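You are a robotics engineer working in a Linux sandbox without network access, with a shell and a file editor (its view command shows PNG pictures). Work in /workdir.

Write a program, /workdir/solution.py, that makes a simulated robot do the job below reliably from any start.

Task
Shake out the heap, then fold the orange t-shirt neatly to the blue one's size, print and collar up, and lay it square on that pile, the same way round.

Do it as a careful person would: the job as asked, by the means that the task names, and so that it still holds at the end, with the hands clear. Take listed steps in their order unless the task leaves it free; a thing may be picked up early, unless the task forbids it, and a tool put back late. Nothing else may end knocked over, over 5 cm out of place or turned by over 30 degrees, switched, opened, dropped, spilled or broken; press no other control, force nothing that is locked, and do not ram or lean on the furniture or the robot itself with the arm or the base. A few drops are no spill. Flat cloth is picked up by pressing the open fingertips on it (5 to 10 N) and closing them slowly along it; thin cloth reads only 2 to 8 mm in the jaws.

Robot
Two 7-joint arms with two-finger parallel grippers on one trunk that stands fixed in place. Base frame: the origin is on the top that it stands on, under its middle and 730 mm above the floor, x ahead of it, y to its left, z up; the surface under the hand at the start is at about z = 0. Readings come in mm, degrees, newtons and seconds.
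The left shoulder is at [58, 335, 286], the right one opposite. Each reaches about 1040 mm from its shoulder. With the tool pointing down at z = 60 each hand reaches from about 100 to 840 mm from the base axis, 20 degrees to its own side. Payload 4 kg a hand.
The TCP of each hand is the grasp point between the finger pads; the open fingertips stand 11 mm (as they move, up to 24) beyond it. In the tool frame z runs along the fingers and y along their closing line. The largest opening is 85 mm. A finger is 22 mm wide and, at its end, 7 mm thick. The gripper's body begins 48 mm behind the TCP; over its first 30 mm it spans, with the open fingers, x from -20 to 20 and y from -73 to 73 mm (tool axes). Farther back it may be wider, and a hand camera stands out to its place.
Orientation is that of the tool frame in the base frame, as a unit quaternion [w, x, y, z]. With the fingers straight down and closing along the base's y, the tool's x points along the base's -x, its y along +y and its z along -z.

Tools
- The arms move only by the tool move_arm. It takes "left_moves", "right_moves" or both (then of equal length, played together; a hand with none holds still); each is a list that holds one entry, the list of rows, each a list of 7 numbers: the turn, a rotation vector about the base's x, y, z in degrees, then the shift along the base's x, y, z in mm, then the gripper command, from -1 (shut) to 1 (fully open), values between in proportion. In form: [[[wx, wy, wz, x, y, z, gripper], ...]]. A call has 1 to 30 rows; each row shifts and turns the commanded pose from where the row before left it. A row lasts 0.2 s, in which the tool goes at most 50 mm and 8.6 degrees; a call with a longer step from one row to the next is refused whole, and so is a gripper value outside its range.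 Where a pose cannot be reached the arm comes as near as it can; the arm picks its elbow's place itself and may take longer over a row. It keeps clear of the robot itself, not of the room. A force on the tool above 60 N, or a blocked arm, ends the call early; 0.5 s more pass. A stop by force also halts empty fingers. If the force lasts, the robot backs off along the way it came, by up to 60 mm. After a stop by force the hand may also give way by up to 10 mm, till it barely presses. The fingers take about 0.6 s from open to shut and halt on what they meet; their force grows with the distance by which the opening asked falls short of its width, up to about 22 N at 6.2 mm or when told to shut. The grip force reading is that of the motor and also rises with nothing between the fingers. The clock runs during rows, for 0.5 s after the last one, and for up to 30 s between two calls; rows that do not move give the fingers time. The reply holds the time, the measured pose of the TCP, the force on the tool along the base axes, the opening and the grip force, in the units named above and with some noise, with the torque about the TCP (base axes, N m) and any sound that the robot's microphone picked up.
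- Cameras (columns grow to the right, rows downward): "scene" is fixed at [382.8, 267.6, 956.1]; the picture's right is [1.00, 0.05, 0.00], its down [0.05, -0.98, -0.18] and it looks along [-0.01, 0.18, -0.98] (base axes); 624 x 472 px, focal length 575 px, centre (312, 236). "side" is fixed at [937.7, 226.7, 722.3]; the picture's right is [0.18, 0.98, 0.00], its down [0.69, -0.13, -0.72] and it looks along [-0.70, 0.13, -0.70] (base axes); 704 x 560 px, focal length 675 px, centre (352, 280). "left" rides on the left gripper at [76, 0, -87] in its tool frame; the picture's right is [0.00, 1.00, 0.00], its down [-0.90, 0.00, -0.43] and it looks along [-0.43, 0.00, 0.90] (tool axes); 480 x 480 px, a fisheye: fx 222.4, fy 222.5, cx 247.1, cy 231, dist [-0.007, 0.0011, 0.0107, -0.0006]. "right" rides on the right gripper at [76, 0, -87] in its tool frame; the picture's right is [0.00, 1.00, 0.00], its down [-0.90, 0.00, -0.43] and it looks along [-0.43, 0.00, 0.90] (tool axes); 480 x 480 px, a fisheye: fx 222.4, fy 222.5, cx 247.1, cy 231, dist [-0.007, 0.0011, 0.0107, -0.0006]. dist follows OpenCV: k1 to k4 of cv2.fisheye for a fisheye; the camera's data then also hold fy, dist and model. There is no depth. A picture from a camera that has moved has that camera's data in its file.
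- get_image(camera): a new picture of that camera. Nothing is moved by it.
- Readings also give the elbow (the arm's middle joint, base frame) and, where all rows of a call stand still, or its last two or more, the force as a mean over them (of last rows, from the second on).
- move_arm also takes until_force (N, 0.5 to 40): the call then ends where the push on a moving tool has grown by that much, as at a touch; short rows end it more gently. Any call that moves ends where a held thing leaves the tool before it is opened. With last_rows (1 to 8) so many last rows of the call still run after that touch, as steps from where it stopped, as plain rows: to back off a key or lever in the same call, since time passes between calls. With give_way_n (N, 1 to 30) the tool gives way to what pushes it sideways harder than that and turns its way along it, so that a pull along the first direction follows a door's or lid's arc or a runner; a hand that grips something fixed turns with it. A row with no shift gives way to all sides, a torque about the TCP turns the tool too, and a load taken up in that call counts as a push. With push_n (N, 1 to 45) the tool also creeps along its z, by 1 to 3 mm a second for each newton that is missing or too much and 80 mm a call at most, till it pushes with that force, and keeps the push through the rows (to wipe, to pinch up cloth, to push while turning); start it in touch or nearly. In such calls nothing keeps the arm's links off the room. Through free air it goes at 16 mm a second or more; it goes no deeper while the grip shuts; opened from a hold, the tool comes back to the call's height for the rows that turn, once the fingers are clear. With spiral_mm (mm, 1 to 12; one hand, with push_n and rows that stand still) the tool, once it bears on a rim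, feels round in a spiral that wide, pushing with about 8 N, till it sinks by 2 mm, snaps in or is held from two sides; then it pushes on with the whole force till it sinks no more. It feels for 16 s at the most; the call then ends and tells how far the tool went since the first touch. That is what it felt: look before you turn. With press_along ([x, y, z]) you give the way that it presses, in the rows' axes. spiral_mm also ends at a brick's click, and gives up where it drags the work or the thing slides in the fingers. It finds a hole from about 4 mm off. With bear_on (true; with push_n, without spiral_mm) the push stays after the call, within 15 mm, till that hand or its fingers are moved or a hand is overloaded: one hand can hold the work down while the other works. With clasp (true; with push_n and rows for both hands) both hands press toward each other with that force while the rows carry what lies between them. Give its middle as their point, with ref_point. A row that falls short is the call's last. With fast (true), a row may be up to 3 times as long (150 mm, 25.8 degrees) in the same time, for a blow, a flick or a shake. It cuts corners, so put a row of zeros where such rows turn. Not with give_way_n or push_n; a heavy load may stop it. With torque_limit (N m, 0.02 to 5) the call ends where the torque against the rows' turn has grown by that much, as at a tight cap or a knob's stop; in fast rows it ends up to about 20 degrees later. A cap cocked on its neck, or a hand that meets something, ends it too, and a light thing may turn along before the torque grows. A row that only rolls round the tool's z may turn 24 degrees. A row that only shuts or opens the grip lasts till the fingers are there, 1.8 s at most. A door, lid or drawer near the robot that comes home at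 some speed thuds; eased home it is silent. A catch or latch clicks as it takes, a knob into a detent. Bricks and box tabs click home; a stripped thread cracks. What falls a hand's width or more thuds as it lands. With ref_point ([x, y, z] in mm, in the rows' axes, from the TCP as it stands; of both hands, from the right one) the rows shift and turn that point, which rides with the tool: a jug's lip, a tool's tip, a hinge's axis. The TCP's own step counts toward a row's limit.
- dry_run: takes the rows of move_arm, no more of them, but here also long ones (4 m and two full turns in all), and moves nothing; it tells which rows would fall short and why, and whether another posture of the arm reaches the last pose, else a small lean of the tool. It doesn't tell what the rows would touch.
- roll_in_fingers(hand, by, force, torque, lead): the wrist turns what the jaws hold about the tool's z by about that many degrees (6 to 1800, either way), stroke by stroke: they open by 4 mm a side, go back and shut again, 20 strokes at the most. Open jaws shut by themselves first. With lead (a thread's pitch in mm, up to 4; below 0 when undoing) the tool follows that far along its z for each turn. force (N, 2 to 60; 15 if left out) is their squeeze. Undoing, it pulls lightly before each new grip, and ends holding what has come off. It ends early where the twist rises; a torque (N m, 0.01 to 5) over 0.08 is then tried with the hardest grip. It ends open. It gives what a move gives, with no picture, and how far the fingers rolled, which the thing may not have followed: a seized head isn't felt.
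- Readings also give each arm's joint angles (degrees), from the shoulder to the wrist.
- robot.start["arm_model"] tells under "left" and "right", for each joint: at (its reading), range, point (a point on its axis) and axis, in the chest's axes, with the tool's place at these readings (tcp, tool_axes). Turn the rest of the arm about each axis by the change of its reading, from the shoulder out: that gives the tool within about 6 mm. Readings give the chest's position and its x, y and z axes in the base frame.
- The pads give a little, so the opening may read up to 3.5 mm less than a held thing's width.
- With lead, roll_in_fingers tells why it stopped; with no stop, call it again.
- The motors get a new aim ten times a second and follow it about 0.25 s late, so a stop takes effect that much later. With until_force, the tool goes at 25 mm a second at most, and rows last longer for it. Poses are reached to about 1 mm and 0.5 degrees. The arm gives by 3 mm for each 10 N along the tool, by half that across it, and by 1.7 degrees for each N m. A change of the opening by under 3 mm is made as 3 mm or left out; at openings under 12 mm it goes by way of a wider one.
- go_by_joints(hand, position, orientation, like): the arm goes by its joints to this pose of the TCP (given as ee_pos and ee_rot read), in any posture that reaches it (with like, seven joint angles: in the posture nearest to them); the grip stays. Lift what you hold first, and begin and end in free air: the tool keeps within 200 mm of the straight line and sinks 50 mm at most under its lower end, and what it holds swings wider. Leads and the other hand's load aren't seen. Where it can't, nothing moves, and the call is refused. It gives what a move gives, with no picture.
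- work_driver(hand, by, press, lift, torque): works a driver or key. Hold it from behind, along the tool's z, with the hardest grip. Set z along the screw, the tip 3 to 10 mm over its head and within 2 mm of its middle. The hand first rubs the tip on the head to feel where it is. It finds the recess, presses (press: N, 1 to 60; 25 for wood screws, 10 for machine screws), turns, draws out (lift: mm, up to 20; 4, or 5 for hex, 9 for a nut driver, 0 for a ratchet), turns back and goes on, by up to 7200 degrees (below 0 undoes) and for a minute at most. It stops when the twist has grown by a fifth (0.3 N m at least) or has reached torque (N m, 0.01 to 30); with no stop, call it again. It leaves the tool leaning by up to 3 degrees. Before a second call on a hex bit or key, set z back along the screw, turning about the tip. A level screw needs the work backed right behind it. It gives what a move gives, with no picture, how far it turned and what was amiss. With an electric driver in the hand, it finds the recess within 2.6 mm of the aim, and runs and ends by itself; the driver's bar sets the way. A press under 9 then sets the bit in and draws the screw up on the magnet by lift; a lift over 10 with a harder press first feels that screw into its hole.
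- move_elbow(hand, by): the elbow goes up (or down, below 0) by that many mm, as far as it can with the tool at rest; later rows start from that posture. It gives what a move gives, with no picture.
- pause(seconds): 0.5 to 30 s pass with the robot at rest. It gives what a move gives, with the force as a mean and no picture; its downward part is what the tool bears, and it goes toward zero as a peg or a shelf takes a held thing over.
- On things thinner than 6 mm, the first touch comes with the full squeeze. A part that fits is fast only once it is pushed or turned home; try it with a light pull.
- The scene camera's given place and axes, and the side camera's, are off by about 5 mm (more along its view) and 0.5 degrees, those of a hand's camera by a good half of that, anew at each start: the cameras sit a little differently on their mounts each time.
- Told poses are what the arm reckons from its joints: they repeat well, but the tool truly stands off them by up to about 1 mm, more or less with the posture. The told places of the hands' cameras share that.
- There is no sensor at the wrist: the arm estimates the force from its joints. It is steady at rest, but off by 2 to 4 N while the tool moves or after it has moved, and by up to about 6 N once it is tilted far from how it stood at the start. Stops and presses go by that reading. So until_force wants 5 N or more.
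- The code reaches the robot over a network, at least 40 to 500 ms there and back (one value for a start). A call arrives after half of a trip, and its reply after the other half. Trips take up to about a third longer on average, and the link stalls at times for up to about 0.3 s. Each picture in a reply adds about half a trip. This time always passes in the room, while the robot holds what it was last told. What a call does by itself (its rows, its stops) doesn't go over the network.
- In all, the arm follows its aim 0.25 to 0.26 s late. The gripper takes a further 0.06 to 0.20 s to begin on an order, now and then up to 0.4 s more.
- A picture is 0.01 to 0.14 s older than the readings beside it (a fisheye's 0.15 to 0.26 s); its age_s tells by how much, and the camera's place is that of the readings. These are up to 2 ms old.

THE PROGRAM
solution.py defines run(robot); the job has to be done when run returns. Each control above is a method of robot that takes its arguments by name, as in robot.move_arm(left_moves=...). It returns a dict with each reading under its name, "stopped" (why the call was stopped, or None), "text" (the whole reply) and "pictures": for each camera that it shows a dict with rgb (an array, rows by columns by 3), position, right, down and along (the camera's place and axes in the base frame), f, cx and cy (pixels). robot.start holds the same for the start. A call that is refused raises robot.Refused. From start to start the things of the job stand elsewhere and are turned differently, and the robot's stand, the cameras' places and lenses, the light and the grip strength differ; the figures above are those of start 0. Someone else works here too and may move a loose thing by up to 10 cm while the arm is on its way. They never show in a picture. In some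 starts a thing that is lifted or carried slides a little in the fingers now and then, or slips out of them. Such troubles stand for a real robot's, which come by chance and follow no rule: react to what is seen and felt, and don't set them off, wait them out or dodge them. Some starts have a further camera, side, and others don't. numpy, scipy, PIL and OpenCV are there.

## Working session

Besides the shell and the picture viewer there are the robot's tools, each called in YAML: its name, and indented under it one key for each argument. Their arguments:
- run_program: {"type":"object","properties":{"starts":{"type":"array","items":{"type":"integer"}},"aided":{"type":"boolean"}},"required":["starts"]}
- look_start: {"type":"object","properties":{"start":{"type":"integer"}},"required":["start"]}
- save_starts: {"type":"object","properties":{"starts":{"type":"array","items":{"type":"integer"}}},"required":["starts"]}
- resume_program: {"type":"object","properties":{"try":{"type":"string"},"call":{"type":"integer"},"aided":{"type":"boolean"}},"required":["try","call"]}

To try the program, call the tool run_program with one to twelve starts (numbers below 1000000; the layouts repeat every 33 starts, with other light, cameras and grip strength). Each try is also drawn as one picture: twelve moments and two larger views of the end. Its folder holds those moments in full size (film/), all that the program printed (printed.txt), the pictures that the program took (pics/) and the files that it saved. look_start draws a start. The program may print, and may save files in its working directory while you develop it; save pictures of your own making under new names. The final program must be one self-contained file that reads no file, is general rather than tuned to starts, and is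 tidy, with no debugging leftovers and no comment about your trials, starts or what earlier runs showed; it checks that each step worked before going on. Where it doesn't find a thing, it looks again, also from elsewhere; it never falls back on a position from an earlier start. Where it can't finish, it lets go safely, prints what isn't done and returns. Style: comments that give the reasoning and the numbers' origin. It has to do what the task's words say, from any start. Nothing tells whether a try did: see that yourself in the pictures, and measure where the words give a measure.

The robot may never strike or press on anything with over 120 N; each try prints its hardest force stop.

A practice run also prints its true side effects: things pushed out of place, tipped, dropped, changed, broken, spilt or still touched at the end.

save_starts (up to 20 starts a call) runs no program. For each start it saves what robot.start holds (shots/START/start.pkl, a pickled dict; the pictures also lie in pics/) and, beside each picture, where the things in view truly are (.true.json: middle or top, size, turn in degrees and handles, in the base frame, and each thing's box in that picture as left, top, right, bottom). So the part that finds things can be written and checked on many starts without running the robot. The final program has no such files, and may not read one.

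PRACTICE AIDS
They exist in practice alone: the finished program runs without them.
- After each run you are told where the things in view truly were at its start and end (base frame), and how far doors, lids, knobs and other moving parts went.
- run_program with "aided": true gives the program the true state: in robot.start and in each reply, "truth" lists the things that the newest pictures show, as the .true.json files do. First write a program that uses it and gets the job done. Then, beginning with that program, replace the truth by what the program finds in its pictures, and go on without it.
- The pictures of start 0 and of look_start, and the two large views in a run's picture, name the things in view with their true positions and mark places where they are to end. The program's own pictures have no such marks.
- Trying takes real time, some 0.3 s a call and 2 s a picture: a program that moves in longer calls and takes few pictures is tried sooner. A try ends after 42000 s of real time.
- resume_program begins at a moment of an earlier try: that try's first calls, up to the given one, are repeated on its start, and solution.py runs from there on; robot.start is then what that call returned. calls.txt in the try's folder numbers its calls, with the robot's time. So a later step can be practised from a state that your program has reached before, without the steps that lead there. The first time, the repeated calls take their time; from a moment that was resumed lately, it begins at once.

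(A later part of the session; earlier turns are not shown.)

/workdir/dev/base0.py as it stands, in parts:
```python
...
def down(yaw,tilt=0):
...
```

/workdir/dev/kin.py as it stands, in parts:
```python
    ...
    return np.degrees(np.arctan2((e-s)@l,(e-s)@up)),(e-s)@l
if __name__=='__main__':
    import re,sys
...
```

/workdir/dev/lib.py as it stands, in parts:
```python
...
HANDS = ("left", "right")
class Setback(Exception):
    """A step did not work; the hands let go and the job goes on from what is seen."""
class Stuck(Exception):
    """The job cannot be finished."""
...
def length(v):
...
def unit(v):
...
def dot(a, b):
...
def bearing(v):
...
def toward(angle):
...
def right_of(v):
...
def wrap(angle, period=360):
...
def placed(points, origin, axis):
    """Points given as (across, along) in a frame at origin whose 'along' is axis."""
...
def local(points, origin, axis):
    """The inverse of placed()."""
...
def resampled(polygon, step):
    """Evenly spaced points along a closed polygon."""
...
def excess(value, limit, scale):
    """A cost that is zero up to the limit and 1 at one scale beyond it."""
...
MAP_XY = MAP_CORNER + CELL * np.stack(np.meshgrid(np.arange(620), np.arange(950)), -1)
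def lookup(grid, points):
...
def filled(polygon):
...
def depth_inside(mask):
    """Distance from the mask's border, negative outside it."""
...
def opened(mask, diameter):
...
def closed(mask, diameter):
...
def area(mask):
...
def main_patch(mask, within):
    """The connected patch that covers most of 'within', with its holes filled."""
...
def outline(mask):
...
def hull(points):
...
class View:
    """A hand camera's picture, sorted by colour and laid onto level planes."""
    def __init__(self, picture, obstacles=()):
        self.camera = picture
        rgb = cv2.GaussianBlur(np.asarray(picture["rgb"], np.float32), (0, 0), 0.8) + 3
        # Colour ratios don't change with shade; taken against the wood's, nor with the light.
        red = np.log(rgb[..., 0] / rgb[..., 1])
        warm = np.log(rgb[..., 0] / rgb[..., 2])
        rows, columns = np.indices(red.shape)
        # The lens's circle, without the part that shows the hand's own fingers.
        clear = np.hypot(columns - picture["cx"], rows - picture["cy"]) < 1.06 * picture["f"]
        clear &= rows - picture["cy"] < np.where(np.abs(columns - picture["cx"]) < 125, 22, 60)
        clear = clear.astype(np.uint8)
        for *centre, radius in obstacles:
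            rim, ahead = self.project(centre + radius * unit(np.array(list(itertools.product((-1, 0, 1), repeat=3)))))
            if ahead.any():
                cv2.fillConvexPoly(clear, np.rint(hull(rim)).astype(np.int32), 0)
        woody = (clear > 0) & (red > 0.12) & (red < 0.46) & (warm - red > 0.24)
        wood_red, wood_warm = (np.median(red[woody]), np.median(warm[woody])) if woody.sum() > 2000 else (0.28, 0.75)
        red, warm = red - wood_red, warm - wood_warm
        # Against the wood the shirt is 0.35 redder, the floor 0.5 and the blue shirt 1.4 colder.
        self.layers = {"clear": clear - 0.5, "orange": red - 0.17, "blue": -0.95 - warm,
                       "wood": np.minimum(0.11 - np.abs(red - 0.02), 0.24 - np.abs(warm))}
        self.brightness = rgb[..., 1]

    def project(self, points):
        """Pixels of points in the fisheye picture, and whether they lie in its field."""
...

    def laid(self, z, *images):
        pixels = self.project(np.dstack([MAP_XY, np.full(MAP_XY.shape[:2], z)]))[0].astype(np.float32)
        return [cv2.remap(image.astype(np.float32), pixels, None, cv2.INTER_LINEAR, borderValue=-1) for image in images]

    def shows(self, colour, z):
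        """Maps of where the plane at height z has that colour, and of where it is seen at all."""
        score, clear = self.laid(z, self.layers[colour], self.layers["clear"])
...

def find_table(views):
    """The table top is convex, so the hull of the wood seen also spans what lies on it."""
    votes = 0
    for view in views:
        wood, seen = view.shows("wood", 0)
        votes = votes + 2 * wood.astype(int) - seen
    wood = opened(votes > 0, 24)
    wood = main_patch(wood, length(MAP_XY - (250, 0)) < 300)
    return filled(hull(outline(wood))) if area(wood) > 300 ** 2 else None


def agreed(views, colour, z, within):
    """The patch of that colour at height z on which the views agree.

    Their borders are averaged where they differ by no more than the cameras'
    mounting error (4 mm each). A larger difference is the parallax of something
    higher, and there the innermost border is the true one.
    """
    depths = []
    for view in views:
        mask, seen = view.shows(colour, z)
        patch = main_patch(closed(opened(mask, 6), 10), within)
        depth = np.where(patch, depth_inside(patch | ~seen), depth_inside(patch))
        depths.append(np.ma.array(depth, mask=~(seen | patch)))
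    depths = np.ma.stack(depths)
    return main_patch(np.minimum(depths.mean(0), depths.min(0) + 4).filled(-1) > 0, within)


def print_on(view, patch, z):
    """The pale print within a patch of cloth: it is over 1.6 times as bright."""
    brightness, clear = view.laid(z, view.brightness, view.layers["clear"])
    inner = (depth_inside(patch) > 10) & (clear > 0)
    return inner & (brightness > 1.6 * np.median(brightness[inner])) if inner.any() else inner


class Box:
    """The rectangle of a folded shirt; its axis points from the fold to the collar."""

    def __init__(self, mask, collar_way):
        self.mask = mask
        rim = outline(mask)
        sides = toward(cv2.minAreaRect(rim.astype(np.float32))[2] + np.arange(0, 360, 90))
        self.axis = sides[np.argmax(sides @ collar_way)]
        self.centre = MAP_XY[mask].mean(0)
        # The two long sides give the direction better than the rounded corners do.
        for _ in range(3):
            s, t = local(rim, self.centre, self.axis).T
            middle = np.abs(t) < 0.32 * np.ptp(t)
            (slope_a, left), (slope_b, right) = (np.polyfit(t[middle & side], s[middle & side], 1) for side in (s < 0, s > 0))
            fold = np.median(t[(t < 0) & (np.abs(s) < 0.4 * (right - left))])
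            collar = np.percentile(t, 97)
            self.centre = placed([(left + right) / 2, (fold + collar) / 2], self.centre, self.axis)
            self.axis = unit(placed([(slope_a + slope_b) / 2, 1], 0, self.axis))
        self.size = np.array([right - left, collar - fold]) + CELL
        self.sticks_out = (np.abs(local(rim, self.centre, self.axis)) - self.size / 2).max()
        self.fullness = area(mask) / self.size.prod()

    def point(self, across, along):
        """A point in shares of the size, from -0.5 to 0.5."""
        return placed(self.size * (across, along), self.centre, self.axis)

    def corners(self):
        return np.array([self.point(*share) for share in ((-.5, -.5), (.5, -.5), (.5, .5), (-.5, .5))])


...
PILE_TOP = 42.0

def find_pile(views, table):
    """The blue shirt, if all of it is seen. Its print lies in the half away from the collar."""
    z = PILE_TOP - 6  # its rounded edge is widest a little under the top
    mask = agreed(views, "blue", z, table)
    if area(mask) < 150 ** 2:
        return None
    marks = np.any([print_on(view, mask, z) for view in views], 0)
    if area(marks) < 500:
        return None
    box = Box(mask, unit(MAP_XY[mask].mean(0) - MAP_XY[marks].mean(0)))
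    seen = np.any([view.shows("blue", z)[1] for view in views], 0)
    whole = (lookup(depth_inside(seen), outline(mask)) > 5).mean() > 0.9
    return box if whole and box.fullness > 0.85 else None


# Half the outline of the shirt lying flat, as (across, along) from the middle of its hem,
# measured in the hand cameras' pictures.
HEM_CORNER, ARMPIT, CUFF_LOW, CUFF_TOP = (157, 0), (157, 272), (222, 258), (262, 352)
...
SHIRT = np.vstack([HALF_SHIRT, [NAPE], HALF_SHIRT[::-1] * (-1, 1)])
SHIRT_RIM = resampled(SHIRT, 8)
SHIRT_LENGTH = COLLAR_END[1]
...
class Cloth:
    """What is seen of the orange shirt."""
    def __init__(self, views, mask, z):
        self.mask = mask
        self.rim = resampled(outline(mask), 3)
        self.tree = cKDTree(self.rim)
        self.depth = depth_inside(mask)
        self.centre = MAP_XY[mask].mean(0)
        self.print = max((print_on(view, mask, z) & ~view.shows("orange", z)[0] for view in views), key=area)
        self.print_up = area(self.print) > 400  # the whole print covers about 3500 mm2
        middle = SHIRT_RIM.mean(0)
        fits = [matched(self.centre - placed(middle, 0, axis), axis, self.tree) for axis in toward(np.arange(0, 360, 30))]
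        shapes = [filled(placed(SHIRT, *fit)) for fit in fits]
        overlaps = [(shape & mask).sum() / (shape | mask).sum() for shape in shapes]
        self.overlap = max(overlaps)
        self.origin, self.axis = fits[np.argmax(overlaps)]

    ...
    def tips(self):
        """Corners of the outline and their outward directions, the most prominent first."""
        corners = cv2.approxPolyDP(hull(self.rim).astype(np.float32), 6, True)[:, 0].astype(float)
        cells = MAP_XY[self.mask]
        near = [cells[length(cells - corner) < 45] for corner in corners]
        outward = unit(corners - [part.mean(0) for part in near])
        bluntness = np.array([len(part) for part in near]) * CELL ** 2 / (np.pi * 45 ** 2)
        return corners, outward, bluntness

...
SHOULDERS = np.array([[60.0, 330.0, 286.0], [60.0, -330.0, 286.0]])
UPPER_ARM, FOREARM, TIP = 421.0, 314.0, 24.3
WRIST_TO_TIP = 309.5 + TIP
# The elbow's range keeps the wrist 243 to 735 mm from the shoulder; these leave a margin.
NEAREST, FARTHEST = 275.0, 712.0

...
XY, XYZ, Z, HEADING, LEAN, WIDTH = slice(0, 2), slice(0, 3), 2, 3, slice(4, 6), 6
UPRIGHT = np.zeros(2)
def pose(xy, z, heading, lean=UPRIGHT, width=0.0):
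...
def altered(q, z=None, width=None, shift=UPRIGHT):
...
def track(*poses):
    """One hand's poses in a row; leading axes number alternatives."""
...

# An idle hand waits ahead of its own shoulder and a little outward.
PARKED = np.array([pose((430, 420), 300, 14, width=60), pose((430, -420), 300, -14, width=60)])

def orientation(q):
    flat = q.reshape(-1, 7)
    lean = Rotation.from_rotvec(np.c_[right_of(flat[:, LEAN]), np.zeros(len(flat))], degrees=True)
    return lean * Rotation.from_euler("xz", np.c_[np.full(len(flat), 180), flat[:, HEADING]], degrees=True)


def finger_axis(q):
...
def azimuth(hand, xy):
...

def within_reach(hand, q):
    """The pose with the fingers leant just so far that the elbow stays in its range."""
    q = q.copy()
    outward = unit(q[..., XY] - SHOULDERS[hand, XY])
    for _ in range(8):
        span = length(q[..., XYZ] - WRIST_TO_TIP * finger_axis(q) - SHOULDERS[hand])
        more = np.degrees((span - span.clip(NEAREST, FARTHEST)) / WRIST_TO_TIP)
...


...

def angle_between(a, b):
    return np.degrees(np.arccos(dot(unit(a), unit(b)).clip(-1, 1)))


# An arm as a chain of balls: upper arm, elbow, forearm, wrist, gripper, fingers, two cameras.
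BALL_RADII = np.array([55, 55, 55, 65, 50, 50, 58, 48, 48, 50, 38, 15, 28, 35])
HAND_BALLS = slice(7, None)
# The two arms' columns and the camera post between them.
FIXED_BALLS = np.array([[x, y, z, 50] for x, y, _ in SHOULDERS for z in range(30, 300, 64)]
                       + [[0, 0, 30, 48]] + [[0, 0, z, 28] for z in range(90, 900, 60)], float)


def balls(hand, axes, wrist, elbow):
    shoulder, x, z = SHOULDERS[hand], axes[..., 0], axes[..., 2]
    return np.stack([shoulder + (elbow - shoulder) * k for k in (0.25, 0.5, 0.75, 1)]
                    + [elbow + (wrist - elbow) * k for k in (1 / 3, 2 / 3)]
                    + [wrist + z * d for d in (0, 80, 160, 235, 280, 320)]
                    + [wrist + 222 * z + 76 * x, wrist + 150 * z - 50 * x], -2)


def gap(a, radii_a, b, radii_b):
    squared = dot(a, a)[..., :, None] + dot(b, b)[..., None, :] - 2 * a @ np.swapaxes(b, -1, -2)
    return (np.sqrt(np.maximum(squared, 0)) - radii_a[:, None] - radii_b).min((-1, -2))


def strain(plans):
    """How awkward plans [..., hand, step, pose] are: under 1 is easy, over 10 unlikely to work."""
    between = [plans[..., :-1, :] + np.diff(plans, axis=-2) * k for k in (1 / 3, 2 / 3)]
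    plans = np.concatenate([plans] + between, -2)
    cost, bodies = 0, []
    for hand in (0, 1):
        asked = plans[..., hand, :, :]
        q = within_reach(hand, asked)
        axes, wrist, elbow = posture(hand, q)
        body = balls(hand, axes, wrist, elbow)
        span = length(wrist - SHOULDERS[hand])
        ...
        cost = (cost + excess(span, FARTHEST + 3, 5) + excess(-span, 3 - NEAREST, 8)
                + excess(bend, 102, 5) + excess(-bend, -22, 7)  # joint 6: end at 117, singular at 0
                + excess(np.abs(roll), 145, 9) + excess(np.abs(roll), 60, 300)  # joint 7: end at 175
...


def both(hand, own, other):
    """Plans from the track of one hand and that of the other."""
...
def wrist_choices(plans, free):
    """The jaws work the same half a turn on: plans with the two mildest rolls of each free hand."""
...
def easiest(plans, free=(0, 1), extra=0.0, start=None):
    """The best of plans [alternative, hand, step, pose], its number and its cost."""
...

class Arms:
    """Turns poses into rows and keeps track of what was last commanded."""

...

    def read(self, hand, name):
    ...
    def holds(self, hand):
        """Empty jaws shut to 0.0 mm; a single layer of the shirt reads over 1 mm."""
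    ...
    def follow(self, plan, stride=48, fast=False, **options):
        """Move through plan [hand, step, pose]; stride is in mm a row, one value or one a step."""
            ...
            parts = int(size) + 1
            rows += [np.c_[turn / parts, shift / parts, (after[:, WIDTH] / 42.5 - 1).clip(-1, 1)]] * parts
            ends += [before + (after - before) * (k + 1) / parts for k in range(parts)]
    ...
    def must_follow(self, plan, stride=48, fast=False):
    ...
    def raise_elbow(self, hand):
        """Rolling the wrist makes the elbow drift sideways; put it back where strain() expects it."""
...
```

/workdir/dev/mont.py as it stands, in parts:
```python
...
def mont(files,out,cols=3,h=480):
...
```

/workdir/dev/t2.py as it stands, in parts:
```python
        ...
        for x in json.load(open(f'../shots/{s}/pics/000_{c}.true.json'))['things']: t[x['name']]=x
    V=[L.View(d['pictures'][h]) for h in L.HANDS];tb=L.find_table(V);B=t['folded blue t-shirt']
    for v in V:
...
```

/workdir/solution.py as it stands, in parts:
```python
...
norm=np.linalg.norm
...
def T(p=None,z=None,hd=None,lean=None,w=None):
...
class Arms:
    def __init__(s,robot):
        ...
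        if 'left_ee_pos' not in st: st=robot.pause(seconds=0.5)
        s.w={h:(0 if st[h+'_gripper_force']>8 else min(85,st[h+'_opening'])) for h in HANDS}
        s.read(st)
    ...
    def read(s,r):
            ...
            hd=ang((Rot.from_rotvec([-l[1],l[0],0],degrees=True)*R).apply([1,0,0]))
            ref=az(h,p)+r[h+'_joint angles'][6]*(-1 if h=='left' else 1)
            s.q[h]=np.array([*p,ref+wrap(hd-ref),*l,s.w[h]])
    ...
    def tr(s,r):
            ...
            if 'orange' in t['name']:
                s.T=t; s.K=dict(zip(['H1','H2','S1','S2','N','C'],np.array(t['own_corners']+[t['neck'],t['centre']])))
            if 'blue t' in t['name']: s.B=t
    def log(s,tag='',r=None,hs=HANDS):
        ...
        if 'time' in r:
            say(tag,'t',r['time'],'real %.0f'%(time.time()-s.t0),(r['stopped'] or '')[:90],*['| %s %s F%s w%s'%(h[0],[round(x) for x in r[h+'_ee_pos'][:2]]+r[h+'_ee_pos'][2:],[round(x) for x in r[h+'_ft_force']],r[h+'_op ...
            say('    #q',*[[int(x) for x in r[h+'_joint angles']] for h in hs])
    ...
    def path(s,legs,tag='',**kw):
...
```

View /workdir/dev/m.png

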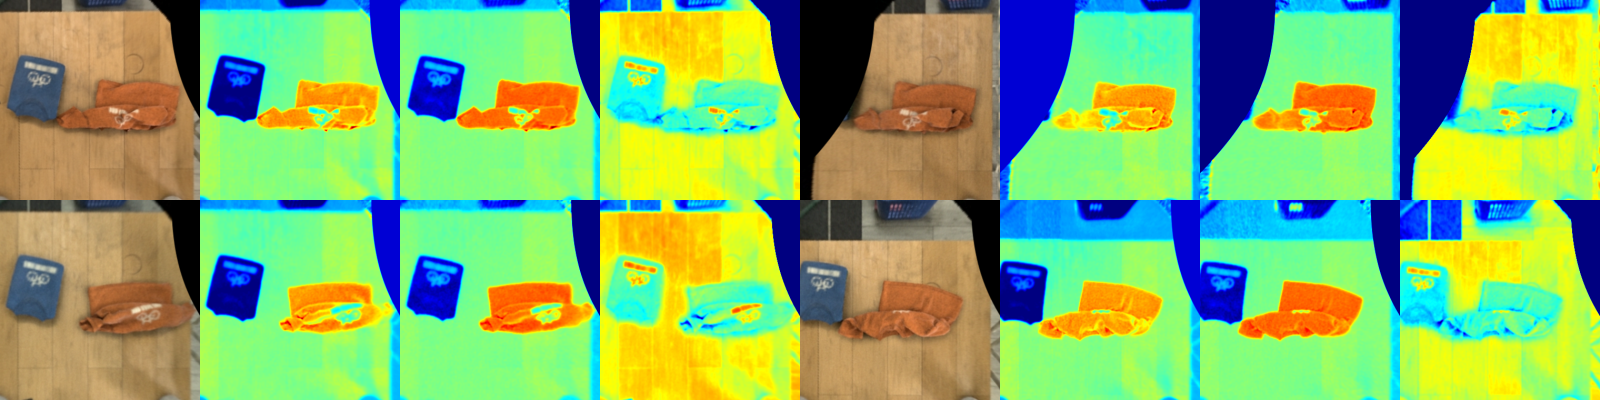

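```bash
cd /workdir; python - <<'E'
import re
p='src/b_vision.py';s=open(p).read()
s=s.replace('np.where(np.abs(columns - picture["cx"]) < 125, 22, 60)','np.where(np.abs(columns - picture["cx"]) < 125, 15, 60)')
s=s.replace('the floor 0.5 and the blue shirt 1.4 colder','the floor 0.5 and the blue shirt 1.2 colder').replace('"blue": -0.95 - warm','"blue": -0.68 - warm')
s=s.replace('        self.brightness = rgb[..., 1]\n','')
a=s.index('def find_table');b=s.index('def agreed');s=s[:a]+s[b:]
s=s.replace('main_patch(closed(opened(mask, 6), 10), within)','closed(main_patch(closed(opened(mask, 6), 10), within), 26)\n        patch = ndimage.binary_fill_holes(patch)')
a=s.index('def print_on');b=s.index('class Box')
s=s[:a]+'''def print_on(views, colour, z, patch):
    """The print is what lacks the cloth's colour well inside its outline."""
    inner = depth_inside(patch) > 14
    return max((inner & seen & ~mask for mask, seen in (view.shows(colour, z) for view in views)), key=area)


def seen_whole(views, z, patch):
    seen = np.any([view.shows("clear", z)[1] for view in views], 0)
    return (lookup(depth_inside(seen), outline(patch)) > 5).mean() > 0.95


'''+s[b:]
a=s.index('def find_pile');b=s.index('# Half the outline')
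s=s[:a]+'''def find_folded(views, colour, z, mask):
    """A folded shirt that shows its print, which lies in the half away from the collar."""
    if area(mask) < 150 ** 2 or not seen_whole(views, z, mask):
        return None
    convex = filled(hull(outline(mask)))
    marks = print_on(views, colour, z, convex)
    if not 500 < area(marks) < 12000:  # the whole print covers about 6000 mm2
        return None
    box = Box(convex, unit(MAP_XY[convex].mean(0) - MAP_XY[marks].mean(0)))
    return box if 0.85 < box.fullness < 1.1 else None


'''+s[b:]
a=s.index('        self.print = max');b=s.index('        middle = SHIRT_RIM')
s=s[:a]+'''        self.print_up = area(print_on(views, "orange", z, mask)) > 300
'''+s[b:]
s=s.replace('''    def laid(self, z, *images):
        pixels = self.project(np.dstack([MAP_XY, np.full(MAP_XY.shape[:2], z)]))[0].astype(np.float32)
        return [cv2.remap(image.astype(np.float32), pixels, None, cv2.INTER_LINEAR, borderValue=-1) for image in images]
''','''    def laid(self, z, *images):
        if z not in self.pixels:
            self.pixels[z] = self.project(np.dstack([MAP_XY, np.full(MAP_XY.shape[:2], z)]))[0].astype(np.float32)
        return [cv2.remap(image.astype(np.float32), self.pixels[z], None, cv2.INTER_LINEAR, borderValue=-1)
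                for image in images]
''').replace('        self.camera = picture\n','        self.camera, self.pixels = picture, {}\n')
s=s.replace('''"""Corners of the outline and their outward directions, the most prominent first."""''','''"""Corners of the outline, their outward directions and the share of cloth round them."""''')
open(p,'w').write(s)

p='src/c_arms.py';s=open(p).read()
a=s.index('# An idle hand waits');b=s.index('def orientation')
s=s[:a]+'''# Open jaws stand this wide: enough to gather a grip of cloth, and slim beside the other hand.
JAWS = 45.0
# An idle hand waits ahead of its own shoulder and outward, higher than the hands start.
PARKED = np.array([pose((390, 520), 350, 30, width=JAWS), pose((390, -520), 350, -30, width=JAWS)])


'''+s[b:]
a=s.index('def within_reach');b=s.index('# An arm as a chain')
s=s[:a]+'''def angle_between(a, b):
    return np.degrees(np.arccos(dot(unit(a), unit(b)).clip(-1, 1)))


def raised_elbow(hand, wrist):
    line = wrist - SHOULDERS[hand]
    span = length(line).clip(150, UPPER_ARM + FOREARM - 1)[..., None]
    line = unit(line)
    along = (span ** 2 + UPPER_ARM ** 2 - FOREARM ** 2) / (2 * span)
    up = unit([0, 0, 1] - line * line[..., 2:])
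    return SHOULDERS[hand] + along * line + np.sqrt(UPPER_ARM ** 2 - along ** 2) * up


def within_reach(hand, q):
    """The pose with the fingers leant just so far that elbow and wrist stay in their ranges."""
    q = q.copy()
    outward = unit(q[..., XY] - SHOULDERS[hand, XY])
    for _ in range(8):
        fingers = finger_axis(q)
        wrist = q[..., XYZ] - WRIST_TO_TIP * fingers
        span = length(wrist - SHOULDERS[hand])
        bend = angle_between(wrist - raised_elbow(hand, wrist), fingers)
        more = np.degrees((span - span.clip(NEAREST, FARTHEST)) / WRIST_TO_TIP) + 0.6 * np.maximum(bend - MOST_BEND, 0)
        q[..., LEAN] += outward * more.clip(-12, 12)[..., None]
    return q


def posture(hand, q):
    """Tool axes, wrist and elbow of an arm that holds its elbow up."""
    axes = orientation(q).as_matrix().reshape(q.shape[:-1] + (3, 3))
    wrist = q[..., XYZ] - WRIST_TO_TIP * axes[..., 2]
    return axes, wrist, raised_elbow(hand, wrist)


'''+s[b:]
s=s.replace('''# The elbow's range keeps the wrist 243 to 735 mm from the shoulder; these leave a margin.
NEAREST, FARTHEST = 275.0, 712.0''','''# The elbow's range keeps the wrist 243 to 735 mm from the shoulder, and the wrist bends
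# by 117 degrees at most; these leave a margin.
NEAREST, FARTHEST, MOST_BEND = 275.0, 712.0, 104.0''')
s=s.replace('excess(bend, 102, 5) + excess(-bend, -22, 7)  # joint 6: end at 117, singular at 0','excess(bend, MOST_BEND + 1, 3) + excess(-bend, -22, 7)  # a straight wrist is singular')
s=s.replace('''            rows += [np.c_[turn / parts, shift / parts, (after[:, WIDTH] / 42.5 - 1).clip(-1, 1)]] * parts''','''            grip = 5 * np.rint(after[:, WIDTH] / 5) / 42.5 - 1  # the jaws don't follow steps under 3 mm
            rows += [np.c_[turn / parts, shift / parts, grip]] * parts''')
open(p,'w').write(s)
E
cat > src/d_scene.py <<'E'
# ---------------------------------------------------------------- knowing the table

# From this height a hand camera takes in the whole flat shirt, at 2 mm a pixel.
EYE_HEIGHT = 490.0
# The middle of what both arms reach, then places round it to look at for what is missing.
MIDDLE = np.array([380.0, 0.0])
ELSEWHERE = np.array([MIDDLE, (400, 400), (450, -350), (650, 0), (200, 0)])
CLOTH_EDGE = 4.0  # the height of the shirt's outline where it lies on the table


class Scene:
    """What the hand cameras have shown so far of the table and the pile."""

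    def __init__(self, robot, arms):
        self.robot, self.arms = robot, arms
        self.votes = np.zeros(MAP_XY.shape[:2], int)
        self.table = self.blue = np.zeros(MAP_XY.shape[:2], bool)
        self.room = self.pile = None

    def photograph(self, hands):
        bodies = [np.c_[self.arms.body(hand), BALL_RADII + 10] for hand in (0, 1)]
        views = []
        for hand in hands:
            picture = self.robot.get_image(camera=HANDS[hand])["pictures"][HANDS[hand]]
            views.append(View(picture, np.vstack([bodies[1 - hand], bodies[hand][:2], FIXED_BALLS])))
        bare = False
        for view in views:
            wood, seen = view.shows("wood", 0)
            self.votes += 2 * wood.astype(int) - (seen & ~view.shows("orange", 0)[0])
            bare = bare | wood
        # The table top is convex, so the hull of its wood also spans what lies on it.
        wood = main_patch(opened(self.votes > 0, 24), length(MAP_XY - MIDDLE) < 400)
        if wood.any():
            self.table = filled(hull(outline(wood)))
        blue = agreed(views, "blue", PILE_TOP - 6, self.table)  # its round edge is widest under the top
        self.blue = blue | opened(self.blue & ~bare, 30)
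        self.pile = find_folded(views, "blue", PILE_TOP - 6, blue)
        feet = np.any([length(MAP_XY - ball[XY]) < ball[3] for ball in FIXED_BALLS if ball[Z] < 50], 0)
        self.room = depth_inside(self.table & ~self.blue & ~feet)
        return views

    def look(self, target, hands=(0, 1)):
        """Photograph a place from as nearly above it as the arms allow."""
        offsets = np.vstack([[0, 0], *(radius * toward(np.arange(0, 360, 30)) for radius in (150, 280))])
        lean = -unit(offsets) * np.degrees(np.arctan(length(offsets) / EYE_HEIGHT))[:, None]
        stands, slants = [q[None] for q in self.arms.aim], [np.zeros(1)] * 2
        for hand in hands:
            q = pose(target + offsets, EYE_HEIGHT, azimuth(hand, target + offsets), lean, JAWS)
            q[:, XYZ] += orientation(q).apply([-76, 0, 87 + TIP])  # from the camera to the fingertips
            stands[hand], slants[hand] = q, (length(offsets) / 280) ** 2
        plans = both(0, stands[0][:, None, None], stands[1][None, :, None]).reshape(-1, 2, 1, 7)
        plan, _, _ = easiest(plans, (), np.add.outer(*slants).ravel(), self.arms.aim)
        self.arms.follow(plan, TRAVEL, fast=True)
        for hand in hands:
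            self.arms.raise_elbow(hand)
        return self.photograph(hands)

    def survey(self):
        """Map the table round the robot; returns roughly where the orange shirt lies."""
        views = self.photograph((0, 1))
        views += self.look(MIDDLE)
        masks = [agreed([view], "orange", CLOTH_EDGE, self.table) for view in views]
        mask = max(masks, key=area)
        return MAP_XY[mask].mean(0) if mask.any() else MIDDLE

    def find_orange(self, near, z):
        """Views that show the whole orange shirt, and its patch."""
        for target in [near, *ELSEWHERE]:
            for _ in range(2):
                views = self.look(target)
                mask = agreed(views, "orange", z, self.table)
                if area(mask) < 80 ** 2:
                    break
                if seen_whole(views, z, mask):
                    return views, mask
                target = MAP_XY[mask].mean(0)
        raise Stuck("the orange t-shirt is nowhere to be seen on the table")

    def find_cloth(self, near):
        return Cloth(*self.find_orange(near, CLOTH_EDGE), CLOTH_EDGE)

    def find_pile(self):
        for target in [MIDDLE, *ELSEWHERE]:
            self.look(0.8 * MAP_XY[self.blue].mean(0) + 0.2 * target if self.blue.any() else target)
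            if self.pile:
                return self.pile
        raise Stuck("the folded blue t-shirt is nowhere to be seen")

    def crowding(self, points, margin=20):
        """A cost for points [..., point, xy] that come close to the table's edge or to a thing on it."""
        return excess(-lookup(self.room, points).min(-1), -margin, 12)

    def sites(self, shape, count):
        """The roomiest places for a shape near the arms' middle, as origins, axes and costs."""
        grid = MIDDLE + np.array(list(itertools.product(range(-180, 241, 20), range(-260, 261, 20))))
        found = []
        for axis in toward(np.arange(0, 360, 15)):
            origins = grid - placed(np.mean(shape, 0), 0, axis)
            cost = self.crowding(placed(shape, origins[:, None], axis)) + (length(grid - MIDDLE) / 400) ** 2
            for _ in range(count):
                best = cost.argmin()
                found.append([*origins[best], *axis, cost[best]])
                cost[length(grid - grid[best]) < 38] = np.inf
        found = np.array(found)
        found = found[found[:, 4] < found[:, 4].min() + 30]
        return found[:, :2], found[:, 2:4], found[:, 4]


E
cat > src/e_tracks.py <<'E'
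# ---------------------------------------------------------------- the hands' tracks

# A pinch sets one finger this far inside the cloth's edge and the other just outside it.
BITE = 34.0
LAYER = 1.3  # one layer of the cloth under a fingertip
GIVE = 0.3  # the arm yields this many mm for each N along the tool
PRESS = 7.0
TOE = 1.5
SLIDE = 1.0
HOVER, TOUCH, SHUT, CARRY = 0, 1, 2, 3  # the steps that every track begins with


def pinch_poses(edge, inward, layers=2, bite=None, splay=UPRIGHT):
    """Above an edge, on it, and shut on it.

    The hand moves inward as the jaws close, so the inner finger stands still and
    the outer one gathers the edge: the rest of the cloth stays where it lies.
    """
    bite = bite or BITE
    width = 5 * round(bite / 5) + 10
    # The fingers swing on links of 57 mm, so open ones end higher than shut ones.
    shortening = 57 - np.sqrt(57 ** 2 - (width / 2 - 5.5) ** 2)
    z = layers * LAYER - PRESS * GIVE
    # Lean so that the outer finger, which has no cloth under it, comes near the table too.
    step = max(layers * LAYER - TOE, 0)
    lean = splay + inward * np.degrees(step / width)
    heading = bearing(inward) + 90
    middle = edge + inward * (bite - width / 2)
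    return [pose(middle, 120, heading, lean, width), pose(middle, z - step / 2 - shortening, heading, lean, width),
            pose(middle + inward * SLIDE * (width / 2 - 2), z - step / 2 + 0.3, heading, lean)]


def fitting(poses):
    return track(*poses)


def lay_poses(grip, heading, end, way, hang, lean):
    """From a grip up till the cloth hangs free, then down a slope that trails it out behind the hand.

    The slope is flatter than 45 degrees, so the cloth is dragged a little, which
    turns its lowest edge backward and pulls it straight.
    """
    return [altered(grip, z=min(0.75 * hang, 330)),
            pose(end - way * hang, min(hang + 110, 540), heading),
            pose(end - way * (hang + DRAG), hang + 20, heading),
            pose(end - way * 70, 75, heading, -way * lean * 0.7),
            *release_poses(end, way, 20, heading, lean)]


DRAG = 60
LIFTED, HANGING, TOUCHDOWN, LAID = CARRY, CARRY + 1, CARRY + 2, CARRY + 4
WIPE = 30, 6


def release_poses(end, way, z, heading, lean, splay=UPRIGHT, width=35):
    """Down with the fingers pointing back along the cloth, open while going on, and away.

    Going on, the rear finger wipes the pinched edge over, so that it falls flat.
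    """
    lean = splay - way * lean
    return [pose(end, z, heading, lean), pose(end + way * WIPE[0] * 0.3, z + WIPE[1] * 0.5, heading, lean, width),
            pose(end + way * WIPE[0], z + WIPE[1], heading, lean, width),
            pose(end + way * (WIPE[0] + 35), z + 90, heading, lean * 0.8, JAWS)]


def pair_plans(grips, ends, ways, lines, span, hang, lean):
    """Plans that take cloth with both hands and lay it along ways, the left hand at +line, the right at -line."""
    before = wrap(bearing(grips[0][SHUT][XY] - grips[1][SHUT][XY]) - 90)
    turn = wrap(bearing(lines) - 90) - before  # the way round in which the arms don't cross
    return np.stack([track(*grip, *lay_poses(grip[SHUT], grip[SHUT][HEADING] + turn, ends + side * lines * span / 2,
                                              ways, hang, lean)) for grip, side in zip(grips, (1, -1))], -3)


FOLD_LEAN = 35
ROUNDING = 10.0  # cloth that a fold's round bend takes up beyond a sharp crease


def fold_track(edge, inward, travel, layers, z, splay=UPRIGHT):
    """Take an edge and lay it down 'travel' farther in, on an arc too flat to drag the rest along."""
    grip = pinch_poses(edge, inward, layers, splay=splay)
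    heading = grip[SHUT][..., HEADING]
    reach = max(travel / 2 - BITE, 5)
    arc = [pose(edge + inward * (travel / 2 - reach * np.cos(a)), z * a / np.pi + (0.55 * reach + 20) * np.sin(a),
                heading, splay - inward * FOLD_LEAN * (a / np.pi) ** 2) for a in np.radians([45, 90, 135])]
    return track(*grip, *arc, *release_poses(edge + inward * (travel / 2 + reach), inward, z, heading, FOLD_LEAN, splay))


def either_way(first, second):
    """Plans with each hand on either track."""
    return np.stack([both(0, first, second), both(1, first, second)])


def side_fold_plans(origin, axis, side, half_width, hem, sleeve):
    """One hand takes the hem's corner and one the sleeve; both are given as (out, along)."""
    inward = -side * right_of(axis)
    return either_way(*(fold_track(placed((side * out, along), origin, axis), inward,
                                   2 * (out - half_width) - ROUNDING, 2, z) for (out, along), z in ((hem, 22), (sleeve, 28))))


def hem_fold_plans(hem, axis, half_width, travel):
    """Both hands take the hem where the sides lie on it; they lean apart to clear each other's wrists."""
    across = right_of(axis)
    return either_way(*(fold_track(hem + side * across * (half_width - 26), axis, travel, 4, 36, -side * across * 14)
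                        for side in (1, -1)))


PACKET_BITE = 45
PACKET_LAYERS = 8
PACKET_OVER = 30
PACKET_Z = 16
LEAD = 25


def stack_poses(pile, heading, size, lean):
    """Hang the packet over the pile's collar edge and trail it out toward the other edge."""
    way, hang = -pile.axis, size - PACKET_BITE + 10
    end = pile.centre + way * (size / 2 - PACKET_OVER)
    start = end - way * (hang + LEAD)
    return [pose(start, PILE_TOP + hang + 45, heading, -way * lean[0]),
            pose(start, PILE_TOP + hang + 5, heading, -way * lean[0]),
            pose(end - way * 0.42 * hang, PILE_TOP + 0.62 * hang, heading, -way * np.mean(lean)),
            *release_poses(end, way, PILE_TOP + PACKET_Z, heading, lean[1], width=60)]


E
cat > src/f_job.py <<'E'
# ---------------------------------------------------------------- the job

# How far the shirt hangs under the fingertips when held by one tip, by both sleeves, by the hem.
HANG_BY_TIP, HANG_BY_SLEEVES, HANG_BY_HEM = 480.0, 305.0, SHIRT_LENGTH - BITE
SLEEVE_SPAN = 2 * (CUFF_TOP[0] - 15)
CORNER_INSET = 15.0  # half a finger's width and the cameras' error
FLAT = 0.80


class Job:
    def __init__(self, robot):
        self.arms = Arms(robot)
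        self.scene = Scene(robot, self.arms)
        self.shirt_at = self.scene.survey()
        self.pile = None

    # ------------------------------------------------------------ gripping and letting go

    def pinch(self, plan, hands):
        """Play a plan up to its shut jaws, and check that they hold cloth."""
        arms, hands = self.arms, list(hands)
        near, touch, shut = plan[:, TOUCH].copy(), plan[:, TOUCH].copy(), plan[:, SHUT].copy()
        near[hands, Z] += PILE_TOP + 6  # from here on slowly, in case the pile was pushed under the hand
        arms.must_follow(track(plan[:, HOVER], near), (TRAVEL, 30), fast=True)
        idle = [arms.read(hand, "ft_force")[Z] for hand in (0, 1)]
        arms.follow(track(touch), 5, until_force=14)
        for _ in range(4):
            # Each hand ends where its force says, whatever the cloth under it turned out to be.
            goal = arms.aim.copy()
            for hand in hands:
                force = arms.read(hand, "ft_force")[Z] - idle[hand]
                above = goal[hand, Z] - touch[hand, Z]
                goal[hand, Z] += -min(above, 8) if force < 3 and above > 2 else (force - PRESS) * GIVE
            if np.abs(goal - arms.aim).max() < 1.3:
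                break
            arms.must_follow(track(goal), 4)
        shut[:, Z] += (goal[:, Z] - touch[:, Z]).clip(-1, None)
        arms.must_follow(track(shut), 3.5 * SLIDE)
        self.check_grip(hands)

    def check_grip(self, hands):
        if not all(self.arms.holds(hand) for hand in hands):
            raise Setback("the fingers hold no cloth")

    def carry(self, plan, hands, stride=48, fast=False):
        self.arms.must_follow(plan, stride, fast)
        self.check_grip(hands)

    def release(self, plan):
        """Play the three steps that follow the last hold in every track."""
        self.arms.must_follow(plan[:, -3:], (3, 10, 40))

    def shake(self, hands, way):
        top = self.arms.aim
        low = top.copy()
        low[list(hands), XYZ] += [*(30 * way), -100]
        self.carry(track(low, top, top, low, top, top), hands, 110, fast=True)

    def stretch(self, span):
        """Draw the hands apart till the cloth is taut or they are that far apart."""
        arms = self.arms
        line = arms.aim[0, XY] - arms.aim[1, XY]
        apart = np.array([unit(line), -unit(line)])
        if span > length(line) + 6:
            if not arms.follow(track(altered(arms.aim, shift=apart * (span - length(line)) / 2)), 5, until_force=6):
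                arms.follow(track(altered(arms.aim, shift=-apart * 6)))
            self.check_grip((0, 1))

    def let_go(self):
        """Put down whatever is held on the free table, open the jaws and raise the hands."""
        arms = self.arms
        holding = [hand for hand in (0, 1) if arms.holds(hand) and arms.aim[hand, Z] > 150]
        if len(holding) == 1:
            plan, _ = self.trail_plan(holding[0])
            arms.follow(plan[:, 1:-3])
        elif holding:
            (spot, *_), _, _ = self.scene.sites(150 * toward(np.arange(0, 360, 45)), 1)
            over = altered(arms.aim, shift=spot - arms.aim[:, XY].mean(0))
            arms.follow(track(over, pose(over[:, XY], PILE_TOP + 40, over[:, HEADING])))
        if holding:
            self.shirt_at = arms.aim[holding, XY].mean(0)
        free = altered(arms.aim, z=arms.aim[:, Z] + 12, width=JAWS + 10)
        arms.follow(track(free, altered(free, z=np.maximum(free[:, Z], 160))), (3, 40))

    # ------------------------------------------------------------ shaking out

    def trail_plan(self, hand):
        """A plan that lays the cloth in one hand out in a line whose far end the other hand reaches."""
        grip = self.arms.aim[hand]
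        shape = [(0, 0), (0, -HANG_BY_TIP - 30)] + [(s, -t) for s in (-60, 60) for t in range(100, 450, 80)]
        ends, ways, cost = self.scene.sites(shape, 3)
        own = track(*lay_poses(grip, bearing(ways) + 90, ends, ways, HANG_BY_TIP, 0))
        own[:, 1:, HEADING] = (azimuth(hand, ends) + wrap(bearing(ways) + 90 - azimuth(hand, ends), 180))[:, None]
        second = both(hand, own[:, -4:-3], track(*pinch_poses(ends - ways * HANG_BY_TIP, ways)))
        cost = cost + strain(wrist_choices(second, [1 - hand])).min(0) + 1 + ways[:, 1] * (1 if hand else -1)
        plan, number, _ = easiest(both(hand, own, PARKED[1 - hand]), (), cost, self.arms.aim)
        return plan, ways[number]

    def trail_out(self, tips, outward, cost):
        """Lift the cloth by one of its tips, shake it and trail it out.

        Returns the hand, which still holds, and the cloth's far tip with its outward direction.
        """
        grips = track(*pinch_poses(tips, -outward, 3))
        plans = np.concatenate([both(hand, grips, PARKED[1 - hand]) for hand in (0, 1)])
        cost = np.tile(cost + self.scene.crowding((tips + 15 * outward)[:, None]), 2)
        cost += np.concatenate([length(tips - shoulder[XY]) / 1000 for shoulder in SHOULDERS])
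        plan, number, _ = easiest(plans, (0, 1), cost, self.arms.aim)
        hand = number // len(tips)
        self.pinch(plan, [hand])
        plan, way = self.trail_plan(hand)
        self.carry(plan[:, :2], [hand], 60, fast=True)
        self.shake([hand], way)
        self.carry(plan[:, 2:-3], [hand])
        held = self.arms.aim[hand, XY]
        self.shirt_at = held - way * HANG_BY_TIP / 2
        views = self.scene.look(held - way * 0.8 * HANG_BY_TIP, [1 - hand])
        mask = agreed(views, "orange", CLOTH_EDGE, self.scene.table)
        if area(mask) < 80 ** 2:
            raise Setback("the shirt is not where it was trailed out")
        tips, outward, _ = Cloth(views, mask, CLOTH_EDGE).tips()
        far = length(tips - held).argmax()
        return hand, tips[far], outward[far]

    def lay_out(self, plan, hands, way, span):
        """Pinch with these hands, lift the cloth in both, stretch and shake it, and lay it down."""
        self.pinch(plan, hands)
        line = unit(plan[0, HANGING, XY] - plan[1, HANGING, XY])
        apart = np.array([[line], [-line]]) / 2

        def as_held(steps):
            spans = [length(q[0, XY] - q[1, XY]) for q in (self.arms.aim, plan[:, HANGING])]
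            return altered(steps, shift=apart * (spans[0] - spans[1]))

        self.carry(np.concatenate([plan[:, [LIFTED]], as_held(plan[:, [HANGING]])], 1), (0, 1), 60, fast=True)
        self.stretch(span)
        self.shake((0, 1), way)
        rest = as_held(plan[:, TOUCHDOWN:])
        self.shirt_at = rest[:, [0, -4], XY].mean((0, 1))
        self.carry(rest[:, :-3], (0, 1), (40, 36, 22))
        self.release(rest)

    def spread(self, grips, hands):
        """Stretch the shirt between two far corners and lay it down; returns them and the way it was laid."""
        body = [(s, -t) for s in (-HEM_CORNER[0], 0, HEM_CORNER[0]) for t in (0, 120, 240, HANG_BY_SLEEVES + 40)]
        ends, ways, cost = self.scene.sites(body + [(-SLEEVE_SPAN / 2, 20), (SLEEVE_SPAN / 2, 20)], 4)
        lines = right_of(ways) * np.where(ways[:, :1] > 0, -1, 1)
        plans = pair_plans(grips, ends, ways, lines, SLEEVE_SPAN, HANG_BY_SLEEVES, 0)
        hems = ends - ways * (HANG_BY_SLEEVES + 10)
        second = both(0, *(track(*pinch_poses(hems + side * lines * HEM_CORNER[0], ways)) for side in (1, -1)))
        cost = cost + strain(wrist_choices(second, (0, 1))).min(0)
        plan, number, _ = easiest(plans, hands, cost, self.arms.aim)
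        self.lay_out(plan, hands, ways[number], SLEEVE_SPAN + 40)
        return plan[:, LAID, XY], ways[number]

    def spread_again(self, cloth, held, way):
        """Held by a sleeve and a hem corner, the shirt trails its other sleeve farthest.

        That sleeve lies nearer to the hem corner, so the farther of the two is the first sleeve.
        """
        tips, outward, _ = cloth.tips()
        trailing = (tips @ way).argmin()
        first = length(tips - held[length(held - tips[trailing]).argmax()]).argmin()
        pair = sorted((trailing, first), key=lambda k: -tips[k, 1])
        grips = [pinch_poses(tips[k], -outward[k], 3) for k in pair]
        _, swapped, _ = easiest(either_way(*(track(*grip) for grip in grips)), extra=np.array([0, 1]))
        return self.spread(grips[::-1] if swapped else grips, (0, 1))

    def folding_strain(self, origins, axes):
        """How awkward the three folds are for shirts that lie at these places."""
        half_width = self.pile.size[0] / 2
        sleeve = CUFF_TOP[0], CUFF_TOP[1] - 20
        folds = [side_fold_plans(origins, axes, side, half_width, (HEM_CORNER[0], 20), sleeve) for side in (1, -1)]
        folds.append(hem_fold_plans(origins, axes, half_width, SHIRT_LENGTH - 30))
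        return sum(strain(wrist_choices(plans[..., [TOUCH, CARRY + 1, -4, -1], :], (0, 1))).min((0, 1)) for plans in folds)

    def lay_by_hem(self, corners, inward, print_up):
        """Take the hem by its corners and lay the shirt flat, print down, where it can be folded."""
        origins, axes, cost = self.scene.sites(np.vstack([resampled(SHIRT, 40), SHIRT]), 8)
        folding = self.folding_strain(origins, axes)
        along = unit(corners[0] - corners[1])
        edges = corners + np.outer((-1, 1), along) * CORNER_INSET
        span = 2 * (HEM_CORNER[0] - CORNER_INSET)
        plans, costs = [], []
        for edge in (edges, edges[::-1]):
            # The same face stays up if each hand keeps to its side of the shirt's axis.
            side = np.sign((edge[0] - edge[1]) @ right_of(inward)) * (-1 if print_up else 1)
            grips = [pinch_poses(point, inward) for point in edge]
            best = np.argsort(cost + folding + excess(-side * right_of(axes)[:, 1], 0, 0.1))[:40]
            plans.append(pair_plans(grips, origins[best] + axes[best] * BITE, -axes[best], side * right_of(axes[best]),
                                    span, HANG_BY_HEM, HEM_LEAN))
            costs.append((cost + folding)[best])
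        plan, _, _ = easiest(np.concatenate(plans), (0, 1), np.concatenate(costs), self.arms.aim)
        way = unit(plan[0, LAID, XY] - plan[0, TOUCHDOWN, XY])
        self.lay_out(plan, (0, 1), way, span)
        return way

    def shake_out(self):
        """Work on the shirt till it lies flat with its print down."""
        held = collar_way = None
        for _ in range(12):
            cloth = self.scene.find_cloth(self.shirt_at)
            self.shirt_at = cloth.centre
            self.pile = self.pile or self.scene.pile or self.scene.find_pile()
            if cloth.overlap > FLAT and not cloth.print_up:
                return cloth
            hems = [hem for hem in cloth.hems() if collar_way is None or hem[1] @ collar_way > 0.5]
            if hems:
                held, collar_way = None, -self.lay_by_hem(*hems[0], cloth.print_up)
            elif held is not None:
                held, collar_way = None, self.spread_again(cloth, held, collar_way)[1]
            else:
                tips, outward, bluntness = cloth.tips()
                hand, tip, outward = self.trail_out(tips, outward, 10 * bluntness)
                # From a sleeve or a hem corner the far tip is 470 mm or more away.
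                if length(tip - self.arms.aim[hand, XY]) < 410:
                    self.let_go()
                    hand, tip, outward = self.trail_out(tip[None], outward[None], 0)
                grips = [[self.arms.aim[hand]] * 3, pinch_poses(tip, -outward, 3)]
                held, collar_way = self.spread(grips[::-1] if hand else grips, [1 - hand])
        raise Stuck("the shirt does not come to lie flat")

    # ------------------------------------------------------------ folding

    def make_fold(self, plans):
        plan, _, _ = easiest(plans, start=self.arms.aim)
        self.pinch(plan, (0, 1))
        self.carry(plan[:, CARRY:-3], (0, 1), 24)
        self.release(plan)

    def fold(self, cloth):
        """Fold the flat shirt to the pile's size; returns the packet, which lies print down."""
        origin, axis = cloth.origin, cloth.axis
        half_width = self.pile.size[0] / 2 + 2
        mask = cloth.mask
        for side in (1, -1):
            out, along = (local(MAP_XY[mask], origin, axis) * (side, 1)).T
            hem_at = np.percentile(along[(out > half_width) & (along < 100)], 1) + CORNER_INSET + 5
            sleeve_at = along[(along > 200) & (out > out[along > 200].max() - 25)].mean()
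            hem, sleeve = ((np.percentile(out[np.abs(along - at) < 10], 99.5), at) for at in (hem_at, sleeve_at))
            self.make_fold(side_fold_plans(origin, axis, side, half_width, hem, sleeve))
            _, mask = self.scene.find_orange(cloth.centre, 2 * CLOTH_EDGE)
        strip = Box(mask, axis)
        travel = 2 * (strip.size[1] - self.pile.size[1] - 6) - 2 * ROUNDING
        self.make_fold(hem_fold_plans(strip.point(0, -0.5), strip.axis, strip.size[0] / 2, travel))
        self.shirt_at = strip.point(0, 0.25)
        _, mask = self.scene.find_orange(self.shirt_at, 3 * CLOTH_EDGE)
        return Box(mask, axis)

    # ------------------------------------------------------------ stacking

    def stack(self, packet):
        pile = self.scene.find_pile()
        grip = pinch_poses(packet.point(0, -0.5), packet.axis, PACKET_LAYERS, PACKET_BITE)
        heading = grip[SHUT][HEADING]
        lift = [pose(packet.point(0, -0.15), 110, heading), pose(packet.point(0, 0.3), packet.size[1] + PILE_TOP + 15, heading)]
        turn = (bearing(-pile.axis) - bearing(packet.axis)) % 360
        leans = list(itertools.product((0, 25, 45), (STACK_LEAN, 20, 0)))
        tracks = np.array([track(*grip, *lift, *stack_poses(pile, heading + angle, packet.size[1], lean))
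                           for angle in (turn, turn - 360) for lean in leans])
        plans = np.concatenate([both(hand, tracks, PARKED[1 - hand]) for hand in (0, 1)])
        cost = np.tile([first / 100 + abs(STACK_LEAN - last) / 20 for first, last in leans], 4)
        plan, number, _ = easiest(plans, (0, 1), cost, self.arms.aim)
        hand = number // len(tracks)
        self.pinch(plan, [hand])
        self.carry(plan[:, CARRY:CARRY + 3], [hand], (24, 30, 40))
        self.carry(plan[:, CARRY + 3:-3], [hand], 20)
        self.release(plan)
        self.shirt_at = pile.centre
        views, mask = self.scene.find_orange(pile.centre, PILE_TOP + 12)
        return find_folded(views, "orange", PILE_TOP + 12, mask), pile

    def finish(self):
        for _ in range(8):
            try:
                return self.stack(self.fold(self.shake_out()))
            except Setback as setback:
                print(f"Starting over: {setback}.")
                self.let_go()
        raise Stuck("too many steps went wrong")


HEM_LEAN = 25
STACK_LEAN = 40


def run(robot):
    job = Job(robot)
    try:
        job.finish()
    except Stuck as reason:
        job.let_go()
        print(f"Not done: {reason}.")
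E
sed -i 's/^class Arms:/TRAVEL = 85  # mm a row for empty hands in free air\n\n\nclass Arms:/' src/c_arms.py
python - <<'E'
p='/workdir/src/e_tracks.py';s=open(p).read()
s=s.replace('''def fitting(poses):
    return track(*poses)


''','');open(p,'w').write(s)
E
cat > dev/mock.py <<'E'
"""Offline stand-in: no physics, only checks rows and renders a scripted cloth."""
import sys,os,pickle,json,time,numpy as np,cv2,importlib.util
from scipy.spatial.transform import Rotation as R
sys.path.insert(0,'/workdir/dev')
spec=importlib.util.spec_from_file_location('L','/workdir/solution.py');L=importlib.util.module_from_spec(spec);spec.loader.exec_module(L)
def layout(s):
    d=pickle.load(open(f'/workdir/shots/{s}/start.pkl','rb'));t={}
    for c in d['pictures']:
        for x in json.load(open(f'/workdir/shots/{s}/pics/000_{c}.true.json'))['things']: t[x['name']]=x
    hd=-45 if s in(6,8,10,15,19,24) else 0 if s in(5,7,9,14,16,18,20,21,32) else 45
    votes=0
    for h in L.HANDS:
        v=L.View(d['pictures'][h]);w,sc=v.laid(0,v.layers['wood'],np.asarray(v.camera['rgb'])[...,0]);votes=votes|((w>0)&(sc>70))
    w=L.main_patch(L.opened(votes>0,30),L.length(L.MAP_XY-L.MIDDLE)<400);q=L.local(L.MAP_XY[w],0,L.toward(hd))
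    return d,t,hd,q[:,0].min(),q[:,0].max(),q[:,1].max()
class Mock:
    class Refused(Exception):pass
    def __init__(s,n,up):
        d,t,hd,a,b,u=layout(n);s.d=d;s.up=up;s.t=0
        s.table=L.placed([(a,-400),(b,-400),(b,u),(a,u)],0,L.toward(hd));s.dim=(hd,int(a),int(b),int(u))
        B=t['folded blue t-shirt'];s.B=(np.array(B['centre'][:2]),L.toward(B['yaw']+90))
        O=t['orange t-shirt'];c=np.array(O['centre'][:2]);s.cloth=L.hull(np.vstack([c+85*L.toward(np.arange(0,360,40)),np.array(O['own_corners'])[:,:2]]));s.print=None
        s.p=[np.array(d[h+'_ee_pos']) for h in L.HANDS];s.R=[R.from_quat(np.roll(d[h+'_ee_rot'],-1)) for h in L.HANDS];s.w=[85,85]
        s.hd=[L.azimuth(k,s.p[k][:2])+(2*k-1)*d[h+'_joint angles'][6] for k,h in enumerate(L.HANDS)]
        s.state='heap';s.grab={};s.hist=[];s.trace=[];s.start={**d,**s.reading()}
    def tip(s,k): return s.p[k]+s.R[k].apply([0,0,24.3])
    def reading(s):
        r={'time':round(s.t,1),'stopped':None,'text':''}
        for k,h in enumerate(L.HANDS):
            s.hd[k]+=L.wrap(L.bearing(s.R[k].apply([1,0,0]))-s.hd[k])
            r.update({h+'_ee_pos':s.p[k].round(1).tolist(),h+'_ee_rot':np.roll(s.R[k].as_quat(),1).tolist(),h+'_opening':max(s.w[k],4),h+'_gripper_force':0,h+'_ft_force':[0,0,7*(s.tip(k)[2]<8)],
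              h+'_joint angles':[0,0,0,0,0,0,(s.hd[k]-L.azimuth(k,s.p[k][:2]))*(2*k-1)],h+'_elbow':L.raised_elbow(k,s.p[k]-s.R[k].apply([0,0,309.5])).tolist()})
        return r
    def pause(s,seconds): s.t+=seconds;return s.reading()
    def go_by_joints(s,**k): raise s.Refused()
    def move_arm(s,left_moves,right_moves,fast=False,**o):
        assert len(left_moves[0])==len(right_moves[0])<=30
        for rows in zip(left_moves[0],right_moves[0]):
            for k,r in enumerate(rows):
                assert np.linalg.norm(r[:3])<=8.6*(3 if fast else 1) and np.linalg.norm(r[3:6])<=50*(3 if fast else 1) and -1<=r[6]<=1,r
                s.p[k]=s.p[k]+r[3:6];s.R[k]=R.from_rotvec(r[:3],degrees=True)*s.R[k];s.w[k]=(r[6]+1)*42.5
                if s.w[k]==0 and k not in s.grab:s.grab[k]=s.tip(k)
            s.t+=.2;s.reading();s.hist.append([s.tip(0),s.tip(1)])
            if s.grab and all(s.w[k]>0 for k in s.grab):s.drop();s.grab={}
        s.t+=.8
        if s.state=='heap' and s.grab and len(s.hist)>9:
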